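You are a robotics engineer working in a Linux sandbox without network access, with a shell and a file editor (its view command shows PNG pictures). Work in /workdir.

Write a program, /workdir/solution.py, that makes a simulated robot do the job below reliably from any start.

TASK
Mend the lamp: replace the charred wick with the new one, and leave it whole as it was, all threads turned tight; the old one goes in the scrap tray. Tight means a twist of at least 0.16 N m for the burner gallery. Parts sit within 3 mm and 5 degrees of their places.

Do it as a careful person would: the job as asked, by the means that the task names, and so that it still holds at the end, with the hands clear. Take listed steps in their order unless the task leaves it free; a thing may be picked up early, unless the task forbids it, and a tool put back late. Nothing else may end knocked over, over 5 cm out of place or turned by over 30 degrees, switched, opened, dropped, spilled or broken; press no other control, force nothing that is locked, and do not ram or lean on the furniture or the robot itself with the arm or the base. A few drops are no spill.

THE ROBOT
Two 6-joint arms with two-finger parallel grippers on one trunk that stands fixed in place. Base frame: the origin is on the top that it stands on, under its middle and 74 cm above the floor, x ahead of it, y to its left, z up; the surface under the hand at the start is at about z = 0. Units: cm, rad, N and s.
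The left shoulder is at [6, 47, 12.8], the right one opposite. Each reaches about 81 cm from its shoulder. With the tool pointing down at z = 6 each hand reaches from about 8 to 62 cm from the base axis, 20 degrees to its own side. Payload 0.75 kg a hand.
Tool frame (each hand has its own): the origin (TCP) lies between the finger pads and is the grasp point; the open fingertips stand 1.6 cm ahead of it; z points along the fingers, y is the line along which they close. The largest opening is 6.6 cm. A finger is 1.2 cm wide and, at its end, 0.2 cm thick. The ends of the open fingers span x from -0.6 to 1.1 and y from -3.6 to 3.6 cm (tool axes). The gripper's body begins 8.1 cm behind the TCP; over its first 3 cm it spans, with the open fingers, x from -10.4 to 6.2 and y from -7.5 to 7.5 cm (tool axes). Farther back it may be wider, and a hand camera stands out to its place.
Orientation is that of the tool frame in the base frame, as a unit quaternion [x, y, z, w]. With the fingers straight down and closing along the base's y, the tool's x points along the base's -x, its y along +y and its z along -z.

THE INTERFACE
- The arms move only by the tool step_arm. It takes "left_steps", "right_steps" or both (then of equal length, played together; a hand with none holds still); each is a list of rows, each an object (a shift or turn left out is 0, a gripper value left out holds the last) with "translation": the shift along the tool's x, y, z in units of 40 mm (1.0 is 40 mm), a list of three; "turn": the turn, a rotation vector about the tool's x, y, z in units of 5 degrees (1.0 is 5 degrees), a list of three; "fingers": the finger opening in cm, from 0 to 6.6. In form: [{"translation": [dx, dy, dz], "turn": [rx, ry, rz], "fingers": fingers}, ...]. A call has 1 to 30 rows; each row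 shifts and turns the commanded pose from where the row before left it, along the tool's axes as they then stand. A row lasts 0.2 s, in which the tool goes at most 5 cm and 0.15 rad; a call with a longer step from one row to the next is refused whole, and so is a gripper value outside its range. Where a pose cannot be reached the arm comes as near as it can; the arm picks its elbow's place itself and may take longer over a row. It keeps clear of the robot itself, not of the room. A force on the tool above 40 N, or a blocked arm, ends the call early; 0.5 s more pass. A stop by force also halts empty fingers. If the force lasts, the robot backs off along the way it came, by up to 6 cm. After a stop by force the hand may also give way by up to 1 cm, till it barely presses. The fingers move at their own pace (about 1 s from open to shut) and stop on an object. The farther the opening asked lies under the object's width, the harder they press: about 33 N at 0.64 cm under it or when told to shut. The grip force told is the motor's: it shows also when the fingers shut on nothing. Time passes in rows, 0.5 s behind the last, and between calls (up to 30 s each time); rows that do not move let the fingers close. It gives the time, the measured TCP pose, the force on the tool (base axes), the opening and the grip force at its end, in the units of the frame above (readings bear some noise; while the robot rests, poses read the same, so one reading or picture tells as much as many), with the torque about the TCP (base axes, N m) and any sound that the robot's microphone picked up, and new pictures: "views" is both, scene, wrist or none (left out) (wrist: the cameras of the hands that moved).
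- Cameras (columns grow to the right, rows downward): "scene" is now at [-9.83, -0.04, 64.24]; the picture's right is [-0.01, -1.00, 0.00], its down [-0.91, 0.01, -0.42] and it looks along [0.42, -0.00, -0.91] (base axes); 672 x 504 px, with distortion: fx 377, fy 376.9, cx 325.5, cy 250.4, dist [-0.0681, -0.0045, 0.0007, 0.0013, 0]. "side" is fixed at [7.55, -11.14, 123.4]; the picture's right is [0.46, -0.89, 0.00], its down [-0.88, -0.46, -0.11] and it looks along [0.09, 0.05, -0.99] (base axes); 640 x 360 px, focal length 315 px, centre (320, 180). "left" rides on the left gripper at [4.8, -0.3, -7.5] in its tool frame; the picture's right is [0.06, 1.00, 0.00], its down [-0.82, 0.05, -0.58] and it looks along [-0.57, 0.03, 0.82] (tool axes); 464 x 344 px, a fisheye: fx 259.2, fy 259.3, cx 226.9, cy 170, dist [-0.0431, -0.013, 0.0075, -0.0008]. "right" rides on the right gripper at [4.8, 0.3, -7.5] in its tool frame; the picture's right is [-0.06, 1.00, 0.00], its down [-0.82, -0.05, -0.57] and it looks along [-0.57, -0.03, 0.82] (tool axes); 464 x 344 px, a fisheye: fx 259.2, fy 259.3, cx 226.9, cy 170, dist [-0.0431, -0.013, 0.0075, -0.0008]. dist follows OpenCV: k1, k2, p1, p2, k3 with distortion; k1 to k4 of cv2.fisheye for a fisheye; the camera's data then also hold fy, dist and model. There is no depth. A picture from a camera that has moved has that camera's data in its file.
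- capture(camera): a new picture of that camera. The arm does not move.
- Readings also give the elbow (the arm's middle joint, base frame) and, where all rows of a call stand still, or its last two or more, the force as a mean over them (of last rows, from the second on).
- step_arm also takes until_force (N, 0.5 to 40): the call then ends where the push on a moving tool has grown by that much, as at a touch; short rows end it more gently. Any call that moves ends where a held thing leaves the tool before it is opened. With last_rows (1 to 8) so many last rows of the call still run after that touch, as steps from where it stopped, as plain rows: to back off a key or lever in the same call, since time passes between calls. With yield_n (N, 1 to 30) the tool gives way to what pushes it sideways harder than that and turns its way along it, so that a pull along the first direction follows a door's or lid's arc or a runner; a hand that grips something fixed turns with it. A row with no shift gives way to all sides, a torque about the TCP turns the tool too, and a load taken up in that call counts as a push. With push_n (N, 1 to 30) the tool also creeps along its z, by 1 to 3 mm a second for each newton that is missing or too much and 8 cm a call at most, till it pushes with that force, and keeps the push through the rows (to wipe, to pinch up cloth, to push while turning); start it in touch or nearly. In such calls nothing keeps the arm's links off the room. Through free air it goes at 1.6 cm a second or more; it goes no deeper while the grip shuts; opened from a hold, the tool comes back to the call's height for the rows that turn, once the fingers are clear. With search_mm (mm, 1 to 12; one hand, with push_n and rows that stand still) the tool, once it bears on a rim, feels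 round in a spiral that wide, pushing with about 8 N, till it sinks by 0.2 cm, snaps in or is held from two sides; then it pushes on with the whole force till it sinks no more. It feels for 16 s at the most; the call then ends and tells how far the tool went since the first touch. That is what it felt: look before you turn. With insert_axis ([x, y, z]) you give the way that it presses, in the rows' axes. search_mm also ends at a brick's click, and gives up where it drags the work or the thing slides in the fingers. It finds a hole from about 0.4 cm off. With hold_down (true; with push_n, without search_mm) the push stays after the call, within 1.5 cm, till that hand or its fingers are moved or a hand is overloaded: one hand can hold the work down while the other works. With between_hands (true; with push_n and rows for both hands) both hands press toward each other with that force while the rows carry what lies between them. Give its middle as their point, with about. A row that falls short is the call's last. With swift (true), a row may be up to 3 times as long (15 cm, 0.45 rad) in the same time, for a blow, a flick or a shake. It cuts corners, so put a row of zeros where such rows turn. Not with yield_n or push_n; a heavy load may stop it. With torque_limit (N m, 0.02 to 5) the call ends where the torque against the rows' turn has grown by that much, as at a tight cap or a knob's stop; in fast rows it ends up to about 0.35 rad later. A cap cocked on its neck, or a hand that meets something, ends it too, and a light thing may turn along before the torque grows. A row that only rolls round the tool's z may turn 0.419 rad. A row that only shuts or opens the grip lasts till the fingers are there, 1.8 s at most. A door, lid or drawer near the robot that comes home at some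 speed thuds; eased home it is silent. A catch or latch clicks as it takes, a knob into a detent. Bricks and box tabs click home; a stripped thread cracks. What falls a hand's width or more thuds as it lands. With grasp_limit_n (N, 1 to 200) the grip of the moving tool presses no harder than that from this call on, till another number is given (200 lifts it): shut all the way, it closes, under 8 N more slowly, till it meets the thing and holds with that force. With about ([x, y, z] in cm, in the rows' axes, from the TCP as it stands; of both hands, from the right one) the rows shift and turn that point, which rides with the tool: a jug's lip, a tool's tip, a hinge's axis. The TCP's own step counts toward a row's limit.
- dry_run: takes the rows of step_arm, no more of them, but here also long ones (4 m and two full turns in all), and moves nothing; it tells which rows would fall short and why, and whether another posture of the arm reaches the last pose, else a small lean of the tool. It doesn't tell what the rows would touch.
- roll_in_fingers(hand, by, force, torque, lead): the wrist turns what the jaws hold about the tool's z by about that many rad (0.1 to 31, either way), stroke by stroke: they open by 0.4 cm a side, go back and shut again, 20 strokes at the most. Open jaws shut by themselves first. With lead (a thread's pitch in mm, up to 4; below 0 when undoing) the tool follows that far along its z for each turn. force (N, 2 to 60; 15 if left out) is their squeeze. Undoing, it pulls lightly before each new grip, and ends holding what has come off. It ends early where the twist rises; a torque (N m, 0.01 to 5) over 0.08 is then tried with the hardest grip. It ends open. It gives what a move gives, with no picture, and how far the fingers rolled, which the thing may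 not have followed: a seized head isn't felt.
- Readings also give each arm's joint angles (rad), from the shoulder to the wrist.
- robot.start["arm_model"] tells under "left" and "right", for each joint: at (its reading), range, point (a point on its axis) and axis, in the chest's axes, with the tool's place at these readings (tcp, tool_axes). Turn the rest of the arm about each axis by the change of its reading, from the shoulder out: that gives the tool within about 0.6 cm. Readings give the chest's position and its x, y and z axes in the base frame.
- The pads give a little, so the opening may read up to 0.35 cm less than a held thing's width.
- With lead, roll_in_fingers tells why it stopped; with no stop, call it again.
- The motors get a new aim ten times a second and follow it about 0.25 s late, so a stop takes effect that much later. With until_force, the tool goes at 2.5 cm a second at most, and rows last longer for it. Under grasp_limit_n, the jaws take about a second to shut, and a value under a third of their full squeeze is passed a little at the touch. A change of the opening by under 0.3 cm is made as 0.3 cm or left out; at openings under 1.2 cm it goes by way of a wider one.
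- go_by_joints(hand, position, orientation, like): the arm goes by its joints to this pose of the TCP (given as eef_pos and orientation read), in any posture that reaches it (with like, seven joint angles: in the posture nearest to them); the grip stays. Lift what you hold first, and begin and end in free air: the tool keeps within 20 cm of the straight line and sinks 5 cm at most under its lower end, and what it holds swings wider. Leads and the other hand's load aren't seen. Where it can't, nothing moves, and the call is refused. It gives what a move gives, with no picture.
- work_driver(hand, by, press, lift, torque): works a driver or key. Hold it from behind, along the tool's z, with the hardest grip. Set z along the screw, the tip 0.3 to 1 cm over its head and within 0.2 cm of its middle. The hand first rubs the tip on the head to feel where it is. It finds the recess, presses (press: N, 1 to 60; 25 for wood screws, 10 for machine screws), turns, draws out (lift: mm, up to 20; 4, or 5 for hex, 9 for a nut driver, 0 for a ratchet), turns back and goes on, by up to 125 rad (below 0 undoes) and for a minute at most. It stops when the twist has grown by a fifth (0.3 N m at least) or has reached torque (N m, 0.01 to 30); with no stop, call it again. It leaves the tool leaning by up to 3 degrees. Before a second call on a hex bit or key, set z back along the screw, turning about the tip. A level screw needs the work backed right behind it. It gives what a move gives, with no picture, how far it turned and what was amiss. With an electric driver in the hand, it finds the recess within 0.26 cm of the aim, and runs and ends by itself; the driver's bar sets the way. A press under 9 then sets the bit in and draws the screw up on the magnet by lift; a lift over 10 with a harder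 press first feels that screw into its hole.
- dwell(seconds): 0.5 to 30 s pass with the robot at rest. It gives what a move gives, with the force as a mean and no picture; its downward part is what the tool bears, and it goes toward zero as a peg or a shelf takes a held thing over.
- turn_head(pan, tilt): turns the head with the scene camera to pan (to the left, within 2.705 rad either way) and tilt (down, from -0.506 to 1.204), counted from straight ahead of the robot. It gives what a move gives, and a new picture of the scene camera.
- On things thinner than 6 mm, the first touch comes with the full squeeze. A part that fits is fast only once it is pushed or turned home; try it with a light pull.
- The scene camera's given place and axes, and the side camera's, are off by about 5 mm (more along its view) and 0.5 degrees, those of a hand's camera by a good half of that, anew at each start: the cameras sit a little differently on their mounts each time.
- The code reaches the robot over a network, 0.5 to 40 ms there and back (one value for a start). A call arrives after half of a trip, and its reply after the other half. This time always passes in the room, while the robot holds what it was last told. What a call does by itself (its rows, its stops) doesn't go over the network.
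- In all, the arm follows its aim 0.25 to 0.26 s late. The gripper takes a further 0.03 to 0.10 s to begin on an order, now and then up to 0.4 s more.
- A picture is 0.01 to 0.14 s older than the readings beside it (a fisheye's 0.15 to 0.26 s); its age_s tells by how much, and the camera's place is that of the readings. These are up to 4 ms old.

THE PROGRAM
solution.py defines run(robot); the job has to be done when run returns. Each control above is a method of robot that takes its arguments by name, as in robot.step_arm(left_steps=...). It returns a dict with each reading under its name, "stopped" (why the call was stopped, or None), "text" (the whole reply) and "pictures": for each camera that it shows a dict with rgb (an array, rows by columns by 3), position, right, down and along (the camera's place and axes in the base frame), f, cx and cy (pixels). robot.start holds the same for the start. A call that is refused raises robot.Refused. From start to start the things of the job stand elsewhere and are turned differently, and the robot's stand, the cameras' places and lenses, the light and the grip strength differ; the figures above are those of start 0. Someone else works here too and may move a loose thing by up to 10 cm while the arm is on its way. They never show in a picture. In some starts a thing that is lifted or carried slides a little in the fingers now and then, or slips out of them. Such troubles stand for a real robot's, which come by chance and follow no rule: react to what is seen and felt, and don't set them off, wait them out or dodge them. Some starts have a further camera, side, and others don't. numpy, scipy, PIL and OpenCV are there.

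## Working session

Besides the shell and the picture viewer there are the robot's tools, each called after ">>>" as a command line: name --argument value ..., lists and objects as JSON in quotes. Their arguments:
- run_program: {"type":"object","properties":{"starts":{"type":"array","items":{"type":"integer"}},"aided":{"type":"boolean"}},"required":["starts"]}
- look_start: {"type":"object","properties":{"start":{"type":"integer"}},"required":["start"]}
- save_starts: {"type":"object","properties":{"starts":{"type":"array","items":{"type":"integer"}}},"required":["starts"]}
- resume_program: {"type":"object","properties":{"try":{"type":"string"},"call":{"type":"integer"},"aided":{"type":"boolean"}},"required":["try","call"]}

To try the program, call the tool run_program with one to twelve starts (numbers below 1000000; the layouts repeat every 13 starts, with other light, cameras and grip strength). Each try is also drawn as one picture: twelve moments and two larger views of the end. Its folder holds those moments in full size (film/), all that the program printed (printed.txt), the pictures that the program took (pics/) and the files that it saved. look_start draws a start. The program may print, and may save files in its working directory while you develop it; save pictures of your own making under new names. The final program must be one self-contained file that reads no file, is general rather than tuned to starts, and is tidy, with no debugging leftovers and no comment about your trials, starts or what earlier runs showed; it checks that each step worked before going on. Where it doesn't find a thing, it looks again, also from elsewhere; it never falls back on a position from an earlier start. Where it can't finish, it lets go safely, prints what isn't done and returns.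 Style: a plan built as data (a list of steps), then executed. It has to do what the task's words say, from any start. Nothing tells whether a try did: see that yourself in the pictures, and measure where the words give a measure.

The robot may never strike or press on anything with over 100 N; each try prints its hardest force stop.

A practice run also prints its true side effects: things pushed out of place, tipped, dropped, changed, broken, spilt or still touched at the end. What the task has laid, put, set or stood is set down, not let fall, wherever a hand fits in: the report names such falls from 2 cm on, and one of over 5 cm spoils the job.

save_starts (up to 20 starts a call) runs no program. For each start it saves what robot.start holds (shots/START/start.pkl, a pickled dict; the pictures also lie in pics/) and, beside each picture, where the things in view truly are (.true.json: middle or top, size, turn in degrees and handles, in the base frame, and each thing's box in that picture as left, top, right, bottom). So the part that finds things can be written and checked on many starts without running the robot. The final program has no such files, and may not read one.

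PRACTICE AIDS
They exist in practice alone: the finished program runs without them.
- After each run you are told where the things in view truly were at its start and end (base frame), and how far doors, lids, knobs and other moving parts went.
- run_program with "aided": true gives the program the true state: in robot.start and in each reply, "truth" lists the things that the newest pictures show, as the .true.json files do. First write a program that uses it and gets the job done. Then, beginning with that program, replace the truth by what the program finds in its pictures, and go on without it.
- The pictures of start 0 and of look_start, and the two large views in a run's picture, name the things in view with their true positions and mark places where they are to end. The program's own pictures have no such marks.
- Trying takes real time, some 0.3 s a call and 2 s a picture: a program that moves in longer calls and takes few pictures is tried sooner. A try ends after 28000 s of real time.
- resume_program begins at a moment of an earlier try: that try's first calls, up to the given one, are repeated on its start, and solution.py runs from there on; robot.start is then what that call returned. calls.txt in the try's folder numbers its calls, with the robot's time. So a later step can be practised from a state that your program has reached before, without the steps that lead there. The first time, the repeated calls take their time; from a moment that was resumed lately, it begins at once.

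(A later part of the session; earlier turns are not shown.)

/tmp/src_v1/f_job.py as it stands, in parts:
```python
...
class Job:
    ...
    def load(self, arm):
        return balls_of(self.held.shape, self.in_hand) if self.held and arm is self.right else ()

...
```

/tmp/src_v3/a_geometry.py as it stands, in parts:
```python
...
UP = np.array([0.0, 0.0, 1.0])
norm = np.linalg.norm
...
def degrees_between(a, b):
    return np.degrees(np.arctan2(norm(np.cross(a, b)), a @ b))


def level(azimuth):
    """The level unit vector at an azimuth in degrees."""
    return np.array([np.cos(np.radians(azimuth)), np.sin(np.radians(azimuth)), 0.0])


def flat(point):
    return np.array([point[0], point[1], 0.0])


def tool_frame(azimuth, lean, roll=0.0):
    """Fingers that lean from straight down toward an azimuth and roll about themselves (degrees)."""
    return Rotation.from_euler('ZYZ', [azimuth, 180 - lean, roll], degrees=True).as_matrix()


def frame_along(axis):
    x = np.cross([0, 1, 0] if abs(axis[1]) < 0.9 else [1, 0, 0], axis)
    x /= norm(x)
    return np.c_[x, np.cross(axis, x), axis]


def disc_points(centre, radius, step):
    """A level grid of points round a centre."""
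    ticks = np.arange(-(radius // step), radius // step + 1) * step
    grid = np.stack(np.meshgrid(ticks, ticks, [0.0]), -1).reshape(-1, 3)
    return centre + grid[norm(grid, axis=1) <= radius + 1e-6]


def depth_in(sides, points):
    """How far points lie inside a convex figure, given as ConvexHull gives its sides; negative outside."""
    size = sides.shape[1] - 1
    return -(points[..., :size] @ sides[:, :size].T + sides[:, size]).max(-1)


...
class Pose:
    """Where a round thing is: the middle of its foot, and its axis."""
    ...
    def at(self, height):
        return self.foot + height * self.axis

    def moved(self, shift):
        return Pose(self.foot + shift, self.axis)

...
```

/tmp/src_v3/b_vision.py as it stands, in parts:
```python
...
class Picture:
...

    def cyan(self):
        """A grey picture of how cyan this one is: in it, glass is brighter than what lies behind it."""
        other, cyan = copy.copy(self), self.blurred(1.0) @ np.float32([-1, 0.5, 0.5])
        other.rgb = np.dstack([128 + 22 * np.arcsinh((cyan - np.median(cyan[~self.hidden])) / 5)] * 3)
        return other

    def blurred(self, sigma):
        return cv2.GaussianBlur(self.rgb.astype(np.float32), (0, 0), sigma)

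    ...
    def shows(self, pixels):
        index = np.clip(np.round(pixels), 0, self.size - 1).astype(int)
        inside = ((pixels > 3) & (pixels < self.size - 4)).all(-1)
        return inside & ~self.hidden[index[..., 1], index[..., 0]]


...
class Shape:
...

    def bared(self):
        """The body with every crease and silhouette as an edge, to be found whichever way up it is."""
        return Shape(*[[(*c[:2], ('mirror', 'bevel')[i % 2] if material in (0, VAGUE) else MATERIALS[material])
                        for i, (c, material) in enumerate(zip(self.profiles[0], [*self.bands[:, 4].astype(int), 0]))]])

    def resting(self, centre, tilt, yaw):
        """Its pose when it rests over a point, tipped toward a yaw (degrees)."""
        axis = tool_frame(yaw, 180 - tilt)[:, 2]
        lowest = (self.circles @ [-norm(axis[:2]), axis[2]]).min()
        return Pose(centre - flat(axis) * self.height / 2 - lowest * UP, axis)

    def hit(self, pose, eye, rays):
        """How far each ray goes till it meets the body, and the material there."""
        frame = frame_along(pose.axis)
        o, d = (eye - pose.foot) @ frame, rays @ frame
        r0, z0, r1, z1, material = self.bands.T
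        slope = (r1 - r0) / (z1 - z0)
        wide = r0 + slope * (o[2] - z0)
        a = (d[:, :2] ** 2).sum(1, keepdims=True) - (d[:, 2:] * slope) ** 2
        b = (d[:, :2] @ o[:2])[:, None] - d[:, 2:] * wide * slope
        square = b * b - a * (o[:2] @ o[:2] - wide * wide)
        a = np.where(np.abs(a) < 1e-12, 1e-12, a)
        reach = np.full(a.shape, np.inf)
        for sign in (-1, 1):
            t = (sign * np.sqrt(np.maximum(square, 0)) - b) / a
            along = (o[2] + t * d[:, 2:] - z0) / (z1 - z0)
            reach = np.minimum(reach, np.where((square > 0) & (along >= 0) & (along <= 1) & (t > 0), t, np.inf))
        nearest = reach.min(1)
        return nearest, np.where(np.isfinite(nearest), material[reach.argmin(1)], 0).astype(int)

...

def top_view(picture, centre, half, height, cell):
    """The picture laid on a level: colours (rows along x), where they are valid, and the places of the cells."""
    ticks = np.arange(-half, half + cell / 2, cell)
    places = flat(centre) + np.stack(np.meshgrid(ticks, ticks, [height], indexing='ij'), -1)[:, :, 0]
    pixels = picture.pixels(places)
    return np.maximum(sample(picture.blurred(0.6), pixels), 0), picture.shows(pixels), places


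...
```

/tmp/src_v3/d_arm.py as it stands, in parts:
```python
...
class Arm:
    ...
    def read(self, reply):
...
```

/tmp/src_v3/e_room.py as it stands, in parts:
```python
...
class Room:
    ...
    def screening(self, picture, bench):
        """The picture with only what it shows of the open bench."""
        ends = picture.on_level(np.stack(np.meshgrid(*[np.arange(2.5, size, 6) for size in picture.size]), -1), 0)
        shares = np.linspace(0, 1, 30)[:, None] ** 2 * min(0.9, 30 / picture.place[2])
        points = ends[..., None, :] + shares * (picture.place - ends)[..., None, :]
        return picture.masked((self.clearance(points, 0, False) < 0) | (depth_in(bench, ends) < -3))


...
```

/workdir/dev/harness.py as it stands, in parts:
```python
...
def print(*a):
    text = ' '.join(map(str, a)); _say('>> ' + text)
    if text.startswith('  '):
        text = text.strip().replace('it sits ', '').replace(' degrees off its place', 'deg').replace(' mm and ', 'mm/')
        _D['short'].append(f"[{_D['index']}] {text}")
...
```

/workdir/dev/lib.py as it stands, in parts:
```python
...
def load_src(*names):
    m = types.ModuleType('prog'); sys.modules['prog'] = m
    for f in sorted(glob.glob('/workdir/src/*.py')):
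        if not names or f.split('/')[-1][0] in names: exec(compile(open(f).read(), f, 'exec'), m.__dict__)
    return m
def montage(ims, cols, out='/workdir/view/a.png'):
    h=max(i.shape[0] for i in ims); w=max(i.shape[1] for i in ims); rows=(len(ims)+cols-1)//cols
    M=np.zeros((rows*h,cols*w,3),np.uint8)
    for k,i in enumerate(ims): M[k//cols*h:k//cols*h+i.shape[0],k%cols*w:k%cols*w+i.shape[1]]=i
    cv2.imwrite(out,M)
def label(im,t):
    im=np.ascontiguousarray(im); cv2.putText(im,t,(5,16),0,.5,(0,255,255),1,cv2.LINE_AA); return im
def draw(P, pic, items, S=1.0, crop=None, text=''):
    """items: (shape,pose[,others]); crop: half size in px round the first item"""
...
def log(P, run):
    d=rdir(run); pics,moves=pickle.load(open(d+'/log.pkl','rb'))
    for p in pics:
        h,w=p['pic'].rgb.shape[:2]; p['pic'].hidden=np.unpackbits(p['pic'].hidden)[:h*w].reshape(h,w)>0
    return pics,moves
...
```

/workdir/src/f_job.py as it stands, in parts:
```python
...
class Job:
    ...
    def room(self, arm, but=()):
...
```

>>> run_program --starts '[1,2,3,4,6,8,9,11,12,13,18,21]' --aided true

```text
start 1: the program ran to its end; ended at 1091 s after 453 calls; force stops 0; side effects: ol gallery on the floor; ol wick old was dropped, not set down; picture: runs/046_start1/film.png
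truly, at the start (base frame, cm): lamp base middle [17.1, -6.9, 7.0], turned -99.0 degrees; new wick middle [-2.1, -18.0, 1.8], turned -76.0 degrees; lamp chimney middle [17.1, -6.9, 17.9], turned -99.0 degrees; lamp shade middle [17.1, -6.9, 17.3], turned -99.0 degrees; flame spreader middle [17.1, -6.9, 13.9], turned -99.0 degrees; scrap top [21.6, -27.3, 0.4], turned -114.0 degrees; leaflet middle [45.0, -33.7, 13.3], turned -78.0 degrees; scrap tray middle [21.6, -27.3, 1.1], turned -114.0 degrees
truly, at the end (base frame, cm): lamp base middle [17.1, -6.9, 7.0], turned -100.0 degrees; new wick middle [5.1, -16.5, 1.8], turned -86.0 degrees; lamp chimney middle [29.4, 8.1, 6.8], turned -106.0 degrees; lamp shade middle [41.5, 3.1, 4.1], turned -119.0 degrees; burner gallery middle [-237.1, 171.9, -71.1], turned -131.0 degrees; flame spreader middle [-1.0, -15.5, 1.7], turned 6.0 degrees; charred wick middle [13.6, -20.1, 1.7], turned 134.0 degrees; scrap top [21.6, -27.3, 0.4], turned -114.0 degrees; scrap tray middle [21.6, -27.3, 1.1], turned -114.0 degrees; leaflet middle [45.0, -33.7, 13.3], turned -78.0 degrees
[0] new wick let go at [  4.3  -16.56  12.93] lamp [16.28 -7.02] lies ([5.1, -16.5, 1.8], 0) | [0] flame spreader let go at [ 8.07 -9.85 16.51] lamp [16.36 -6.95] lies ([-1.0, -15.5, 1.7], 180) | [0] burner gallery let go at [ 13.35 -11.87  16.89] lamp [16.35 -6.89] lies ([-237.1, 171.9, -71.1], 89) | [0] charred wick let go at [ 16.9  -13.39  16.87] lamp [16.39 -6.98] lies ([13.6, -20.1, 1.7], 97)
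ALL DONE 453 calls 1090.7 s, cpu 44

start 2: the program ran to its end; ended at 1085 s after 457 calls; force stops 0; side effects: ol wick old was dropped, not set down; picture: runs/046_start2/film.png
truly, at the start (base frame, cm): lamp base middle [18.0, -8.8, 7.0], turned -88.0 degrees; new wick middle [4.2, -13.9, 1.8], turned -99.0 degrees; lamp chimney middle [18.0, -8.8, 17.9], turned -88.0 degrees; lamp shade middle [18.0, -8.8, 17.3], turned -88.0 degrees; flame spreader middle [18.0, -8.8, 13.9], turned -88.0 degrees; scrap top [14.4, -28.4, 0.4], turned -76.0 degrees; leaflet middle [50.6, -39.8, 13.3], turned -91.0 degrees; scrap tray middle [14.4, -28.4, 1.1], turned -76.0 degrees
truly, at the end (base frame, cm): 
[0] chimney let go at [ 27.56 -13.95  18.48] lamp [17.85 -9.13] lies ([28.5, -14.9, 6.8], 0) | [0] new wick let go at [12.01 -7.89 18.72] lamp [17.85 -9.13] lies ([7.9, -0.4, 1.7], 97) | [0] flame spreader let go at [ 23.49 -12.66  16.13] lamp [17.84 -9.14] lies ([38.1, -39.5, 1.8], 90) | [0] burner gallery let go at [ 12.18 -17.62  19.55] lamp [17.73 -9.02] lies None | [0] charred wick let go at [ 14.28 -19.75  17.68] lamp [17.79 -9.13] lies None
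ALL DONE 457 calls 1085.1 s, cpu 38

start 3: the program ran to its end; ended at 905 s after 385 calls; force stops 0; side effects: none; picture: runs/046_start3/film.png
truly, at the start (base frame, cm): lamp base middle [19.1, -0.7, 7.0], turned -73.0 degrees; new wick middle [1.4, -8.6, 1.8], turned -101.0 degrees; lamp chimney middle [19.1, -0.7, 17.9], turned -73.0 degrees; lamp shade middle [19.1, -0.7, 17.3], turned -73.0 degrees; burner gallery middle [19.1, -0.7, 11.2], turned -73.0 degrees; flame spreader middle [19.1, -0.7, 13.9], turned -73.0 degrees; scrap top [12.9, -20.6, 0.4], turned -107.0 degrees; leaflet middle [39.9, -39.5, 13.3], turned -87.0 degrees; scrap tray middle [12.9, -20.6, 1.1], turned -107.0 degrees; wooden holder middle [13.3, 26.4, 0.8], turned -114.0 degrees
truly, at the end (base frame, cm): lamp base middle [19.2, -1.3, 7.0], turned -73.0 degrees; new wick middle [10.6, 0.6, 1.7], turned 1.0 degrees; lamp chimney middle [26.8, -22.0, 2.8], turned 175.0 degrees; lamp shade middle [41.4, 0.2, 4.1], turned -94.0 degrees; burner gallery middle [16.1, -4.0, 12.7], turned 72.0 degrees; flame spreader middle [24.1, -10.2, 1.3], turned -86.0 degrees; charred wick middle [19.3, -1.2, 12.2], turned -75.0 degrees; scrap top [12.6, -20.6, 0.4], turned -107.0 degrees; scrap tray middle [12.6, -20.6, 1.1], turned -107.0 degrees; leaflet middle [39.9, -39.5, 13.3], turned -87.0 degrees; wooden holder middle [13.3, 26.4, 0.8], turned -114.0 degrees
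[0] chimney let go at [ 24.95 -10.32  18.64] lamp [19.75 -0.71] lies ([25.6, -21.8, 2.8], 96) | [0] new wick let go at [ 8.86 -3.02 18.42] lamp [19.75 -0.71] lies ([10.6, 0.6, 1.7], 97) | [0] flame spreader let go at [ 13.04 -11.01  17.56] lamp [19.74 -0.73] lies ([24.1, -10.2, 1.3], 59) | [0] burner gallery let go at [15.97 -6.04 18.15] lamp [19.81 -1.11] lies ([16.1, -4.0, 12.7], 65)
ALL DONE 385 calls 905.3 s, cpu 37

start 4: the program ran to its end; ended at 188 s after 70 calls; force stops 0; side effects: none; picture: runs/046_start4/film.png
truly, at the start (base frame, cm): lamp base middle [17.7, 0.9, 7.0], turned -81.0 degrees; new wick middle [2.1, -14.4, 1.8], turned -80.0 degrees; lamp chimney middle [17.7, 0.9, 17.9], turned -81.0 degrees; lamp shade middle [17.7, 0.9, 17.3], turned -81.0 degrees; burner gallery middle [17.7, 0.9, 11.2], turned -81.0 degrees; flame spreader middle [17.7, 0.9, 13.9], turned -81.0 degrees; scrap top [21.6, -20.9, 0.4], turned -111.0 degrees; leaflet middle [43.4, -36.0, 13.3], turned -90.0 degrees; scrap tray middle [21.6, -20.9, 1.1], turned -111.0 degrees; wooden holder middle [15.3, 20.1, 0.8], turned -70.0 degrees
truly, at the end (base frame, cm): lamp base middle [17.7, 0.9, 7.0], turned -81.0 degrees; new wick middle [2.1, -14.4, 1.8], turned -80.0 degrees; lamp chimney middle [17.6, 0.9, 17.9], turned -85.0 degrees; lamp shade middle [19.6, 1.2, 21.1], turned -90.0 degrees; burner gallery middle [17.7, 0.9, 11.2], turned -81.0 degrees; flame spreader middle [17.7, 0.9, 13.9], turned -81.0 degrees; charred wick middle [17.7, 0.9, 12.2], turned -81.0 degrees; scrap top [21.6, -20.9, 0.4], turned -111.0 degrees; scrap tray middle [21.6, -20.9, 1.1], turned -111.0 degrees; wooden holder middle [15.3, 20.1, 0.8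], turned -70.0 degrees
[0] shade let go at [22.04 -0.16 27.09] lamp [17.67  0.86] lies ([19.6, 1.2, 21.1], 56)
ALL DONE 70 calls 188.0 s, cpu 20

start 6: the program ran to its end; ended at 191 s after 70 calls; force stops 0; side effects: none; picture: runs/046_start6/film.png
truly, at the start (base frame, cm): lamp base middle [16.2, -2.9, 7.0], turned -82.0 degrees; new wick middle [-3.1, -12.8, 1.8], turned -106.0 degrees; lamp chimney middle [16.2, -2.9, 17.9], turned -82.0 degrees; lamp shade middle [16.2, -2.9, 17.3], turned -82.0 degrees; burner gallery middle [16.2, -2.9, 11.2], turned -82.0 degrees; flame spreader middle [16.2, -2.9, 13.9], turned -82.0 degrees; scrap top [12.3, -20.6, 0.4], turned -91.0 degrees; leaflet middle [40.1, -37.0, 13.3], turned -71.0 degrees; scrap tray middle [12.3, -20.6, 1.1], turned -91.0 degrees; wooden holder middle [12.5, 26.7, 0.8], turned -71.0 degrees
truly, at the end (base frame, cm): lamp base middle [16.2, -2.9, 7.0], turned -82.0 degrees; new wick middle [-3.1, -12.8, 1.8], turned -106.0 degrees; lamp chimney middle [16.2, -2.9, 17.9], turned -82.0 degrees; lamp shade middle [56.1, -1.3, 4.1], turned -73.0 degrees; burner gallery middle [16.2, -2.9, 11.2], turned -82.0 degrees; flame spreader middle [16.2, -2.9, 13.9], turned -82.0 degrees; charred wick middle [16.2, -2.9, 12.2], turned -82.0 degrees; scrap top [12.3, -20.6, 0.4], turned -91.0 degrees; scrap tray middle [12.3, -20.6, 1.1], turned -91.0 degrees; leaflet middle [40.1, -37.0, 13.3], turned -71.0 degrees; wooden holder middle [12.5, 26.7, 0.8], turned -71.0 degrees
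[0] shade let go at [27.84 -5.72 27.56] lamp [15.73 -3.03] lies ([56.1, -1.3, 4.1], 0) | [0] the right arm cannot reach [50. -7. 18.]
ALL DONE 70 calls 191.4 s, cpu 21

start 8: the program ran to its end; ended at 1091 s after 464 calls; force stops 0; side effects: ol wick old was dropped, not set down; picture: runs/046_start8/film.png
truly, at the start (base frame, cm): lamp base middle [17.4, 2.5, 7.0], turned -109.0 degrees; new wick middle [-2.7, -14.2, 1.8], turned -124.0 degrees; lamp chimney middle [17.4, 2.5, 17.9], turned -109.0 degrees; lamp shade middle [17.4, 2.5, 17.3], turned -109.0 degrees; burner gallery middle [17.4, 2.5, 11.2], turned -109.0 degrees; flame spreader middle [17.4, 2.5, 13.9], turned -109.0 degrees; scrap top [19.4, -19.3, 0.4], turned -76.0 degrees; scrap tray middle [19.4, -19.3, 1.1], turned -76.0 degrees; leaflet middle [40.7, -38.4, 13.3], turned -96.0 degrees; wooden holder middle [-3.2, 15.0, 0.8], turned -65.0 degrees
truly, at the end (base frame, cm): 
[0] chimney let go at [19.63 -5.55 19.29] lamp [17.04  2.26] lies ([31.8, -15.5, 2.8], 96) | [0] new wick let go at [  0.14 -13.07  15.39] lamp [17.04  2.26] lies ([0.9, -12.7, 1.8], 0) | [0] flame spreader let go at [23.43 -7.99 17.94] lamp [17.05  2.27] lies ([26.4, -17.1, 1.8], 90) | [0] burner gallery let go at [25.73 -7.6  18.14] lamp [17.1   2.02] lies None | [0] charred wick let go at [ 14.22 -10.51  18.73] lamp [17.12  1.87] lies None
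ALL DONE 464 calls 1091.0 s, cpu 42

start 9: the program ran to its end; ended at 944 s after 392 calls; force stops 0; side effects: none; picture: runs/046_start9/film.png
truly, at the start (base frame, cm): lamp base middle [18.7, -0.7, 7.0], turned -67.0 degrees; new wick middle [-0.5, -9.8, 1.8], turned -117.0 degrees; lamp chimney middle [18.7, -0.7, 17.9], turned -67.0 degrees; lamp shade middle [18.7, -0.7, 17.3], turned -67.0 degrees; burner gallery middle [18.7, -0.7, 11.2], turned -67.0 degrees; flame spreader middle [18.7, -0.7, 13.9], turned -67.0 degrees; scrap top [12.5, -23.3, 0.4], turned -81.0 degrees; leaflet middle [40.4, -39.0, 13.3], turned -80.0 degrees; scrap tray middle [12.5, -23.3, 1.1], turned -81.0 degrees
truly, at the end (base frame, cm): lamp base middle [18.7, -0.5, 7.0], turned -68.0 degrees; new wick middle [-0.2, -11.8, 1.8], turned -122.0 degrees; lamp chimney middle [11.5, -10.2, 2.8], turned -95.0 degrees; lamp shade middle [39.1, 0.6, 4.1], turned -88.0 degrees; burner gallery middle [21.4, -3.8, 12.0], turned 44.0 degrees; flame spreader middle [29.1, -9.3, 1.7], turned -30.0 degrees; charred wick middle [18.7, -0.4, 12.2], turned -68.0 degrees; scrap top [12.5, -23.3, 0.4], turned -81.0 degrees; scrap tray middle [12.5, -23.3, 1.1], turned -81.0 degrees; leaflet middle [40.4, -39.0, 13.3], turned -80.0 degrees; wooden holder middle [1.5, 11.7, 0.8], turned -56.0 degrees
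[0] chimney let go at [24.82 -9.86 18.68] lamp [18.55 -0.83] lies ([11.5, -10.2, 2.8], 96) | [0] new wick let go at [ -1.08 -11.8   15.01] lamp [18.55 -0.83] lies ([-0.2, -11.8, 1.8], 0) | [0] flame spreader let go at [ 23.   -12.74  17.38] lamp [18.54 -0.77] lies ([29.1, -9.3, 1.7], 180) | [0] burner gallery let go at [22.17 -5.69 16.45] lamp [18.58 -0.56] lies ([21.4, -3.8, 12.0], 74)
ALL DONE 392 calls 943.9 s, cpu 43

start 11: the program ran to its end; ended at 1110 s after 462 calls; force stops 0; side effects: ol wick old was dropped, not set down; picture: runs/046_start11/film.png
truly, at the start (base frame, cm): lamp base middle [16.4, -13.2, 7.0], turned -89.0 degrees; new wick middle [6.1, -25.1, 1.8], turned -91.0 degrees; lamp chimney middle [16.4, -13.2, 17.9], turned -89.0 degrees; lamp shade middle [16.4, -13.2, 17.3], turned -89.0 degrees; burner gallery middle [16.4, -13.2, 11.2], turned -89.0 degrees; flame spreader middle [16.4, -13.2, 13.9], turned -89.0 degrees; scrap top [19.0, -31.1, 0.4], turned -99.0 degrees; leaflet middle [43.7, -38.0, 13.3], turned -94.0 degrees; scrap tray middle [19.0, -31.1, 1.1], turned -99.0 degrees
truly, at the end (base frame, cm): lamp base middle [16.6, -13.6, 7.0], turned -88.0 degrees; new wick middle [3.2, -18.2, 1.8], turned -90.0 degrees; lamp chimney middle [31.1, 6.1, 6.8], turned -97.0 degrees; lamp shade middle [40.2, -3.0, 4.1], turned -109.0 degrees; burner gallery middle [28.0, -14.9, 2.0], turned -25.0 degrees; flame spreader middle [31.9, -31.7, 1.3], turned -160.0 degrees; charred wick middle [3.9, -22.5, 1.7], turned -110.0 degrees; scrap top [19.0, -31.1, 0.4], turned -99.0 degrees; scrap tray middle [19.0, -31.1, 1.1], turned -99.0 degrees; leaflet middle [43.7, -38.0, 13.3], turned -94.0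 degrees; wooden holder middle [2.7, 18.6, 0.8], turned -127.0 degrees
[0] new wick let go at [  3.36 -17.91  14.89] lamp [ 16.46 -12.7 ] lies ([3.2, -18.2, 1.8], 0) | [0] flame spreader let go at [ 22.63 -15.38  16.09] lamp [ 16.49 -12.73] lies ([31.9, -31.7, 1.3], 59) | [0] burner gallery let go at [ 27.33 -18.06  17.38] lamp [ 16.61 -13.04] lies ([28.0, -14.9, 2.0], 0) | [0] charred wick let go at [ 13.1  -23.46  17.58] lamp [ 16.63 -13.18] lies ([3.9, -22.5, 1.7], 97)
ALL DONE 462 calls 1110.2 s, cpu 43

start 12: the program ran to its end; ended at 252 s after 110 calls; force stops 0; side effects: none; picture: runs/046_start12/film.png
truly, at the start (base frame, cm): lamp base middle [18.4, 1.1, 7.0], turned -67.0 degrees; new wick middle [0.6, -18.5, 1.8], turned -81.0 degrees; lamp chimney middle [18.4, 1.1, 17.9], turned -67.0 degrees; lamp shade middle [18.4, 1.1, 17.3], turned -67.0 degrees; burner gallery middle [18.4, 1.1, 11.2], turned -67.0 degrees; flame spreader middle [18.4, 1.1, 13.9], turned -67.0 degrees; scrap top [15.1, -20.6, 0.4], turned -64.0 degrees; leaflet middle [37.5, -37.7, 13.3], turned -97.0 degrees; scrap tray middle [15.1, -20.6, 1.1], turned -64.0 degrees
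truly, at the end (base frame, cm): lamp base middle [18.4, 1.1, 7.0], turned -67.0 degrees; new wick middle [0.6, -18.5, 1.8], turned -81.0 degrees; lamp chimney middle [19.7, -4.1, 17.1], turned -13.0 degrees; lamp shade middle [45.0, -0.3, 4.1], turned -93.0 degrees; burner gallery middle [18.4, 1.1, 11.2], turned -67.0 degrees; flame spreader middle [18.4, 1.1, 13.9], turned -67.0 degrees; charred wick middle [18.4, 1.1, 12.2], turned -67.0 degrees; scrap top [15.1, -20.6, 0.4], turned -64.0 degrees; scrap tray middle [15.1, -20.6, 1.1], turned -64.0 degrees; leaflet middle [37.5, -37.7, 13.3], turned -97.0 degrees
[0] chimney let go at [19.36 -6.05 19.19] lamp [18.56  0.73] lies ([19.7, -4.1, 17.1], 84)
ALL DONE 110 calls 252.3 s, cpu 24

start 13: the program ran to its end; ended at 241 s after 106 calls; force stops 0; side effects: none; picture: runs/046_start13/film.png
truly, at the start (base frame, cm): lamp base middle [17.8, -1.2, 7.0], turned -109.0 degrees; new wick middle [1.2, -15.1, 1.8], turned -102.0 degrees; lamp chimney middle [17.8, -1.2, 17.9], turned -109.0 degrees; lamp shade middle [17.8, -1.2, 17.3], turned -109.0 degrees; burner gallery middle [17.8, -1.2, 11.2], turned -109.0 degrees; flame spreader middle [17.8, -1.2, 13.9], turned -109.0 degrees; scrap top [10.9, -23.5, 0.4], turned -89.0 degrees; leaflet middle [38.3, -39.1, 13.3], turned -102.0 degrees; scrap tray middle [10.9, -23.5, 1.1], turned -89.0 degrees
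truly, at the end (base frame, cm): lamp base middle [17.8, -1.2, 7.0], turned -109.0 degrees; new wick middle [1.2, -15.1, 1.8], turned -102.0 degrees; lamp chimney middle [18.6, -6.3, 17.1], turned -160.0 degrees; lamp shade middle [42.2, -3.4, 4.1], turned -135.0 degrees; burner gallery middle [17.8, -1.2, 11.2], turned -109.0 degrees; flame spreader middle [17.8, -1.2, 13.9], turned -109.0 degrees; charred wick middle [17.8, -1.2, 12.2], turned -109.0 degrees; scrap top [10.9, -23.5, 0.4], turned -89.0 degrees; scrap tray middle [10.9, -23.5, 1.1], turned -89.0 degrees; wooden holder middle [14.5, 20.0, 0.8], turned -121.0 degrees; leaflet middle [38.3, -39.1, 13.3], turned -102.0 degrees
[0] chimney let go at [18.98 -7.88 19.09] lamp [17.53 -1.16] lies ([18.6, -6.3, 17.1], 83)
ALL DONE 106 calls 240.6 s, cpu 25

start 18: the program ran to its end; ended at 790 s after 361 calls; force stops 0; side effects: none; picture: runs/046_start18/film.png
truly, at the start (base frame, cm): lamp base middle [16.0, 3.3, 7.0], turned -95.0 degrees; new wick middle [0.8, -15.4, 1.8], turned -84.0 degrees; lamp chimney middle [16.0, 3.3, 17.9], turned -95.0 degrees; lamp shade middle [16.0, 3.3, 17.3], turned -95.0 degrees; burner gallery middle [16.0, 3.3, 11.2], turned -95.0 degrees; flame spreader middle [16.0, 3.3, 13.9], turned -95.0 degrees; scrap top [14.1, -19.5, 0.4], turned -61.0 degrees; scrap tray middle [14.1, -19.5, 1.1], turned -61.0 degrees; leaflet middle [39.4, -35.1, 13.3], turned -103.0 degrees; wooden holder middle [16.4, 31.2, 0.8], turned -94.0 degrees
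truly, at the end (base frame, cm): lamp base middle [16.1, 2.8, 7.0], turned -95.0 degrees; new wick middle [5.2, -6.5, 1.8], turned -99.0 degrees; lamp chimney middle [29.2, -11.1, 6.8], turned -117.0 degrees; lamp shade middle [44.2, 2.3, 4.1], turned -121.0 degrees; burner gallery middle [12.5, 0.7, 14.7], turned 30.0 degrees; flame spreader middle [21.1, -4.2, 1.7], turned -56.0 degrees; charred wick middle [16.2, 2.9, 12.2], turned -94.0 degrees; scrap top [14.1, -19.5, 0.4], turned -61.0 degrees; scrap tray middle [14.1, -19.5, 1.1], turned -61.0 degrees; leaflet middle [39.4, -35.1, 13.3], turned -103.0 degrees; wooden holder middle [16.4, 31.2, 0.8], turned -94.0 degrees
[0] new wick let go at [ 5.9  -6.31 19.45] lamp [15.72  3.23] lies ([6.5, -5.9, 1.8], 0) | [0] flame spreader let go at [ 9.04 -4.71 16.67] lamp [15.66  3.2 ] lies ([21.1, -4.2, 1.7], 180) | [0] burner gallery let go at [11.93  0.42 17.18] lamp [15.69  2.89] lies ([12.5, 0.7, 14.7], 12)
ALL DONE 361 calls 789.7 s, cpu 36

start 21: the program ran to its end; ended at 866 s after 388 calls; force stops 0; side effects: none; picture: runs/046_start21/film.png
truly, at the start (base frame, cm): lamp base middle [17.4, 2.5, 7.0], turned -109.0 degrees; new wick middle [-2.7, -14.2, 1.8], turned -124.0 degrees; lamp chimney middle [17.4, 2.5, 17.9], turned -109.0 degrees; lamp shade middle [17.4, 2.5, 17.3], turned -109.0 degrees; burner gallery middle [17.4, 2.5, 11.2], turned -109.0 degrees; flame spreader middle [17.4, 2.5, 13.9], turned -109.0 degrees; scrap top [19.4, -19.3, 0.4], turned -76.0 degrees; scrap tray middle [19.4, -19.3, 1.1], turned -76.0 degrees; leaflet middle [40.7, -38.4, 13.3], turned -96.0 degrees; wooden holder middle [-3.2, 15.0, 0.8], turned -65.0 degrees
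truly, at the end (base frame, cm): lamp base middle [17.5, 2.1, 7.0], turned -110.0 degrees; new wick middle [2.5, -10.9, 1.8], turned -136.0 degrees; lamp chimney middle [25.0, -41.3, 6.8], turned -171.0 degrees; lamp shade middle [48.4, 0.7, 4.1], turned -138.0 degrees; burner gallery middle [13.5, 0.2, 14.3], turned -15.0 degrees; flame spreader middle [10.0, -5.0, 1.3], turned -125.0 degrees; charred wick middle [17.6, 2.2, 12.2], turned -107.0 degrees; scrap top [19.4, -19.3, 0.4], turned -76.0 degrees; scrap tray middle [19.4, -19.3, 1.1], turned -76.0 degrees; wooden holder middle [-3.2, 15.0, 0.8], turned -65.0 degrees; leaflet middle [40.7, -38.4, 13.3], turned -96.0 degrees
[0] new wick let go at [  2.7  -11.74  15.63] lamp [18.12  2.02] lies ([2.5, -10.9, 1.8], 0) | [0] flame spreader let go at [10.64 -5.43 16.58] lamp [18.15  2.01] lies ([10.0, -5.0, 1.3], 59) | [0] burner gallery let go at [14.12 -0.7  17.09] lamp [18.2  1.7] lies ([13.5, 0.2, 14.3], 28)
ALL DONE 388 calls 865.7 s, cpu 40
```

```bash
cd /workdir/dev; python - <<'E'
from lib import *
P=load_src(); ims=[]
for run,step in (('46/3','drop burner'),('46/9','drop burner'),('46/18','drop burner'),('46/12','drop chim'),('46/4','drop shade')):
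    pics,_=log(P,run); ids=[i for i,p in enumerate(pics) if p['step'].startswith(step)][:3]
    for i in ids: ims.append(cv2.resize(draw(P,pics[i]['pic'],[],1,None,f'{run} {i}'),None,fx=.85,fy=.85))
montage(ims,3)
E
```

```text
(no output)
```

View /workdir/view/a.png

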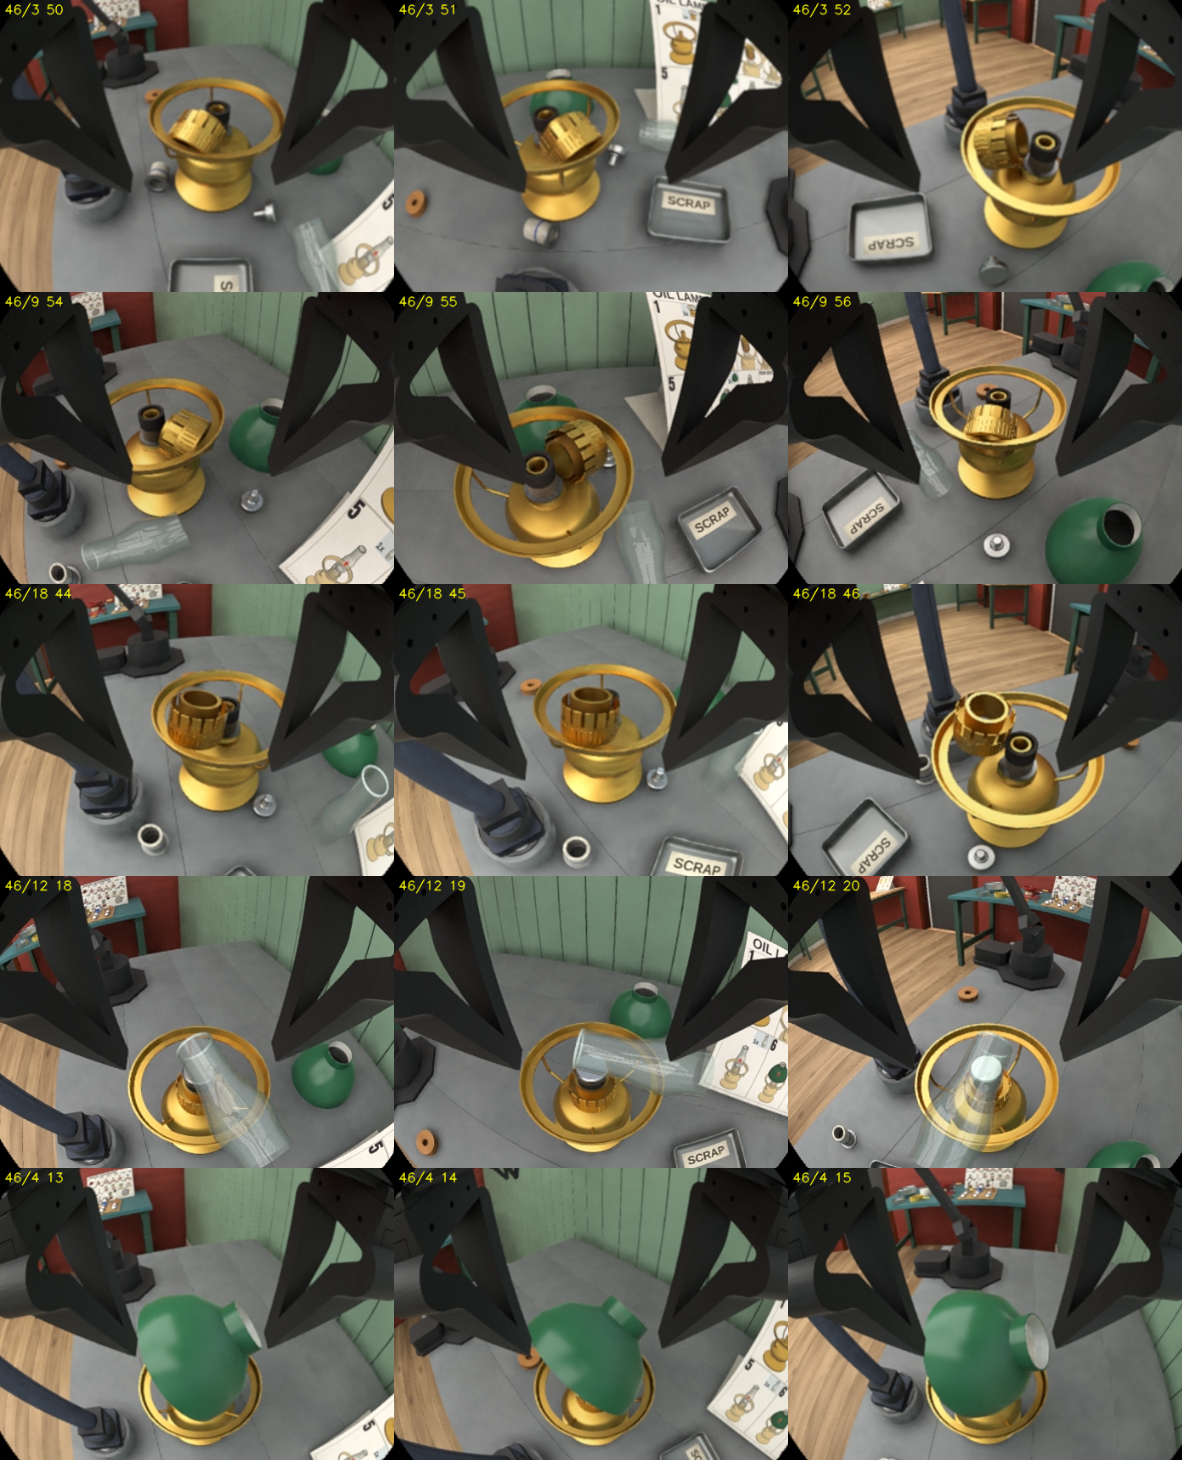

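```bash
cd /workdir; python - <<'E'
import re
s=open('src/a_geometry.py').read()
s=s.replace('''    return np.array([np.cos(np.radians(azimuth)), np.sin(np.radians(azimuth)), 0.0])
''','''    return np.stack([np.cos(np.radians(azimuth)), np.sin(np.radians(azimuth)), np.zeros(np.shape(azimuth))], -1)
''')
s=s.replace('''    return Rotation.from_euler('ZYZ', [azimuth, 180 - lean, roll], degrees=True).as_matrix()
''','''    angles = np.stack(np.broadcast_arrays(azimuth, 180 - lean, roll), -1)
    return Rotation.from_euler('ZYZ', angles, degrees=True).as_matrix()
''')
s=s.replace('''def disc_points(''','''def combinations(*choices):
    """An array with a row for each way to take one value from each of the choices."""
    return np.stack(np.meshgrid(*choices, indexing='ij'), -1).reshape(-1, len(choices))


def disc_points(''')
s=s.replace('''    grid = np.stack(np.meshgrid(ticks, ticks, [0.0]), -1).reshape(-1, 3)
''','''    grid = combinations(ticks, ticks, [0.0])
''')
s=s.replace('''    def moved(self, shift):''','''    def tilt(self):
        return degrees_between(self.axis, UP)

    def moved(self, shift):''')
open('src/a_geometry.py','w').write(s)

s=open('src/b_vision.py').read()
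a=s.index("    def cyan(self):"); b=s.index("    def blurred(self, sigma):")
s=s[:a]+s[b:]
a=s.index("    def bared(self):"); b=s.index("    def hit(self, pose, eye, rays):")
s=s[:a]+'''    def resting(self, place, tilt, yaw):
        """Its pose when its middle is over a place and it rests at that height, tipped toward a yaw (degrees)."""
        axis = tool_frame(yaw, 180 - tilt)[..., 2]
        lowest = (np.stack([-norm(axis[..., :2], axis=-1), axis[..., 2]], -1) @ self.circles.T).min(-1, keepdims=True)
        return Pose(place - axis * [1, 1, 0] * self.height / 2 - lowest * UP, axis)

    def skin(self, count):
        """Points spread evenly just under its outer face."""
        r0, z0, r1, z1, _ = self.bands.T
        heights = (np.arange(count)[:, None] + 0.5) / count * self.height
        share = (heights - z0) / (z1 - z0)
        radii = np.where((share >= 0) & (share <= 1), r0 + share * (r1 - r0), 0).max(1, keepdims=True)
        return 0.95 * radii * level(137.5 * np.arange(count)) + heights * UP

'''+s[b:]
s=s.replace('''def top_view(''','''def traces(picture, kind):
    """How much (-1 to 1) each pixel looks like 'glass', 'green' or any 'solid' thing, rather than the grey bench."""
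    colours = picture.blurred(1.2) + 4
    grey = ~picture.hidden & (colours.min(2) > 0.75 * colours.max(2))
    ratios = colours / np.median(colours[grey], 0) if grey.any() else colours
    green = ratios @ [-0.62, 0.8, -0.18] / np.maximum(ratios.mean(2), 0.6)
    if kind == 'glass':
        excess = green / 0.02 * (ratios.min(2) > 0.55 * ratios.max(2))
    elif kind == 'green':
        excess = green / 0.12 * (ratios[..., 1] > 1.1 * ratios[..., 0])
    else:
        bench = (grey & (np.abs(np.log(ratios)).max(2) < 0.3)).astype(np.float32)[..., None]
        local = (cv2.blur(ratios * bench, (91, 91)) + 1e-3) / (cv2.blur(bench, (91, 91))[..., None] + 1e-3)
        excess = np.abs(np.log(ratios / local)).max(2) / 0.18
    return np.clip(excess - 1, -1, 1)


def fill_scores(views, shape, rests, count):
    """How well a shape in each rest (x, y, z, tilt, yaw) is filled by the traces in (picture, traces) views."""
    pose, frames = shape.resting(rests[:, :3], *rests.T[3:]), tool_frame(rests[:, 4], 180 - rests[:, 3])
    points = pose.foot[:, None] + shape.skin(count) @ np.swapaxes(frames, 1, 2)
    total = seen = 0
    for picture, image in views:
        pixels = picture.pixels(points)
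        u, v = np.moveaxis(np.clip(np.round(pixels), 0, picture.size - 1).astype(int), -1, 0)
        shown = picture.shows(pixels)
        total, seen = total + (image[v, u] * shown).mean(1), seen + shown.mean(1)
    return total / (seen + 0.3)


def best_rest(views, shape, rests, spread):
    """The (score, Pose) that fills the traces best: the best of the rests are varied ever less widely."""
    random = np.random.default_rng(0)
    scores = np.concatenate([fill_scores(views, shape, batch, 21) for batch in np.array_split(rests, 40)])
    for width in np.geomspace(1, 0.15, 10):
        best = rests[np.argsort(-scores)[:int(80 * width)]]
        rests = np.vstack([best] + [best + width * random.normal(0, spread, best.shape) for _ in range(15)])
        scores = fill_scores(views, shape, rests, 144)
    rest = rests[scores.argmax()]
    return scores.max(), shape.resting(rest[:3], *rest[3:])


def top_view(''',1)
open('src/b_vision.py','w').write(s)
s=open('src/e_room.py').read()
s=s.replace("(depth_in(bench, ends) < -3))","(depth_in(bench, ends) < 0.5))")
open('src/e_room.py','w').write(s)
E
cat > dev/t8.py <<'E'
"""region search on the drop data"""
from lib import *
import time, io, os
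P=load_src(); UP=P.UP; norm=np.linalg.norm; TN={'chimney':'lamp chimney','shade':'lamp shade'}
parts={p.name:p for p in (P.SHADE,P.CHIMNEY,P.SPREADER,P.GALLERY,P.OLD_WICK,P.NEW_WICK)}
def unp(blob):
    u=pickle.Unpickler(io.BytesIO(blob)); u.persistent_load=lambda k: None if k=='robot' else parts[k]; return u.load()
def cases(names,kinds=('drop','close'),runs=(1,2,3,4,6,8,9,11,12,13,18,21)):
    for s in runs:
        pics,_=log(P,f'46/{s}')
        for n,part in parts.items():
            if not any(x in n for x in names): continue
            mine=[p for p in pics if p['step'].endswith(n)]; t=[p['truth'][TN.get(n,n)] for p in mine if TN.get(n,n) in p['truth']]
            for kind in kinds:
                ps=[p for p in mine if p['step'].startswith(kind) and 'job' in p]
                for k in range(0,len(ps),3):
                    if t and t[-1]['centre'][2]>0: yield s,kind,k,part,ps[k:k+3],t[-1]
RESTS={'shade':(0,),'chimney':(0,96),'flame spreader':(0,59,90,180),'burner gallery':(0,90,180),'charred wick':(0,97,180),'new wick':(0,97,180)}
if __name__=='__main__':
  ims=[]
  for s,kind,k,part,ps,t in cases(sys.argv[1].split(','),sys.argv[2].split(',')):
    if len(ps)<3: continue
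    t0=time.time(); views=[]; big=part.shape.height>8; lamp=big and kind=='drop' and k==0; c=np.array(t['centre'])
    for p in ps:
        job=unp(p['job']); room=job.room(job.right,[part]+['lamp']*int(lamp)); pic=room.screening(p['pic'],job.bench)
        views.append((pic,P.traces(pic,'glass' if part is P.CHIMNEY else 'green' if part is P.SHADE else 'solid')))
    if lamp:
        pl=np.vstack([P.disc_points(job.lamp.at(h),9,1.5) for h in (10,12,14)]); ori=P.combinations(range(0,131,20),range(0,360,20)); spread=(.8,.8,.8,8,10)
    else:
        pl=P.disc_points(P.flat(job.loose[part].foot),18,1.5 if big else 1); ori=np.array([(a,y) for a in RESTS[part.name] for y in (range(0,360,20 if big else 60) if a%180 else [0])]); spread=(.8,.8,.1,0,10)
    i,j=P.combinations(range(len(pl)),range(len(ori))).T
    score,pose=P.best_rest(views,part.shape,np.c_[pl[i],ori[j]],spread); e=pose.at(part.shape.height/2)-c
    print(s,kind,k,part.name,'lamp' if lamp else '',f"score {score:.2f} err {e} tilt {pose.tilt():.0f} true {t['tilt']} z {c[2]} away {norm((c-job.loose[part].foot)[:2]):.0f} {time.time()-t0:.0f}s",flush=True)
    if len(sys.argv)>3 and str(s) in sys.argv[3].split(','):
      for pic,im in views:
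        im=np.dstack([(im*100+128)*~pic.hidden]*3).astype(np.uint8)
        F=P.frame_along(pose.axis)
        for px in pic.pixels(pose.foot+part.shape.skin(144)@F.T): cv2.circle(im,tuple(px.round().astype(int)),1,(0,0,255),-1)
        ims.append(label(im[::-1,::-1].copy(),f'{s} {kind} {k} {part.name}'))
  if ims: montage(ims,3)
E
cd dev; timeout 560 python t8.py chimney,shade drop,close 12,4
```

```text
2 drop 0 chimney lamp score -0.04 err [ 0.7  -0.68  7.42] tilt 37 true 0 z 6.8 away 1 1s
2 drop 3 chimney  score 0.36 err [-0.45 -0.28 -0.2 ] tilt 0 true 0 z 6.8 away 1 1s
2 close 0 chimney  score 0.36 err [-3.58  3.06 -3.89] tilt 96 true 0 z 6.8 away 0 1s
3 drop 0 chimney lamp score 0.05 err [ 6.4  14.41 11.52] tilt 37 true 96 z 2.8 away 11 1s
3 drop 3 chimney  score 0.31 err [ 0.51  0.11 -0.21] tilt 96 true 96 z 2.8 away 11 1s
3 close 0 chimney  score 0.29 err [ 0.58 -0.14 -0.13] tilt 96 true 96 z 2.8 away 0 1s
4 drop 0 shade lamp score 0.89 err [-1.4   1.54 -2.59] tilt 73 true 56 z 21.1 away 3 1s
6 drop 0 shade lamp score -0.16 err [-25.63  -7.49  15.88] tilt 25 true 0 z 4.1 away 29 1s
6 drop 3 shade  score 0.00 err [-38.54   5.62   0.14] tilt 0 true 0 z 4.1 away 29 1s
8 drop 0 chimney lamp score 0.18 err [-1.86 10.83 18.56] tilt 33 true 96 z 2.8 away 16 1s
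8 drop 3 chimney  score 0.30 err [ 0.11 -0.29 -0.2 ] tilt 96 true 96 z 2.8 away 16 1s
8 close 0 chimney  score 0.39 err [11.23 12.02 -0.34] tilt 96 true 96 z 2.8 away 0 1s
9 drop 0 chimney lamp score 0.09 err [-0.93  0.38  3.87] tilt 96 true 96 z 2.8 away 13 1s
9 drop 3 chimney  score 0.33 err [-0.13  0.18 -0.27] tilt 96 true 96 z 2.8 away 13 1s
9 close 0 chimney  score 0.38 err [-0.05  0.2  -0.29] tilt 96 true 96 z 2.8 away 0 1s
12 drop 0 chimney lamp score 0.24 err [ 2.44 -6.75 -3.19] tilt 21 true 84 z 17.1 away 2 1s
13 drop 0 chimney lamp score 0.28 err [ 2.03 -6.27 -4.94] tilt 12 true 83 z 17.1 away 2 1s
```

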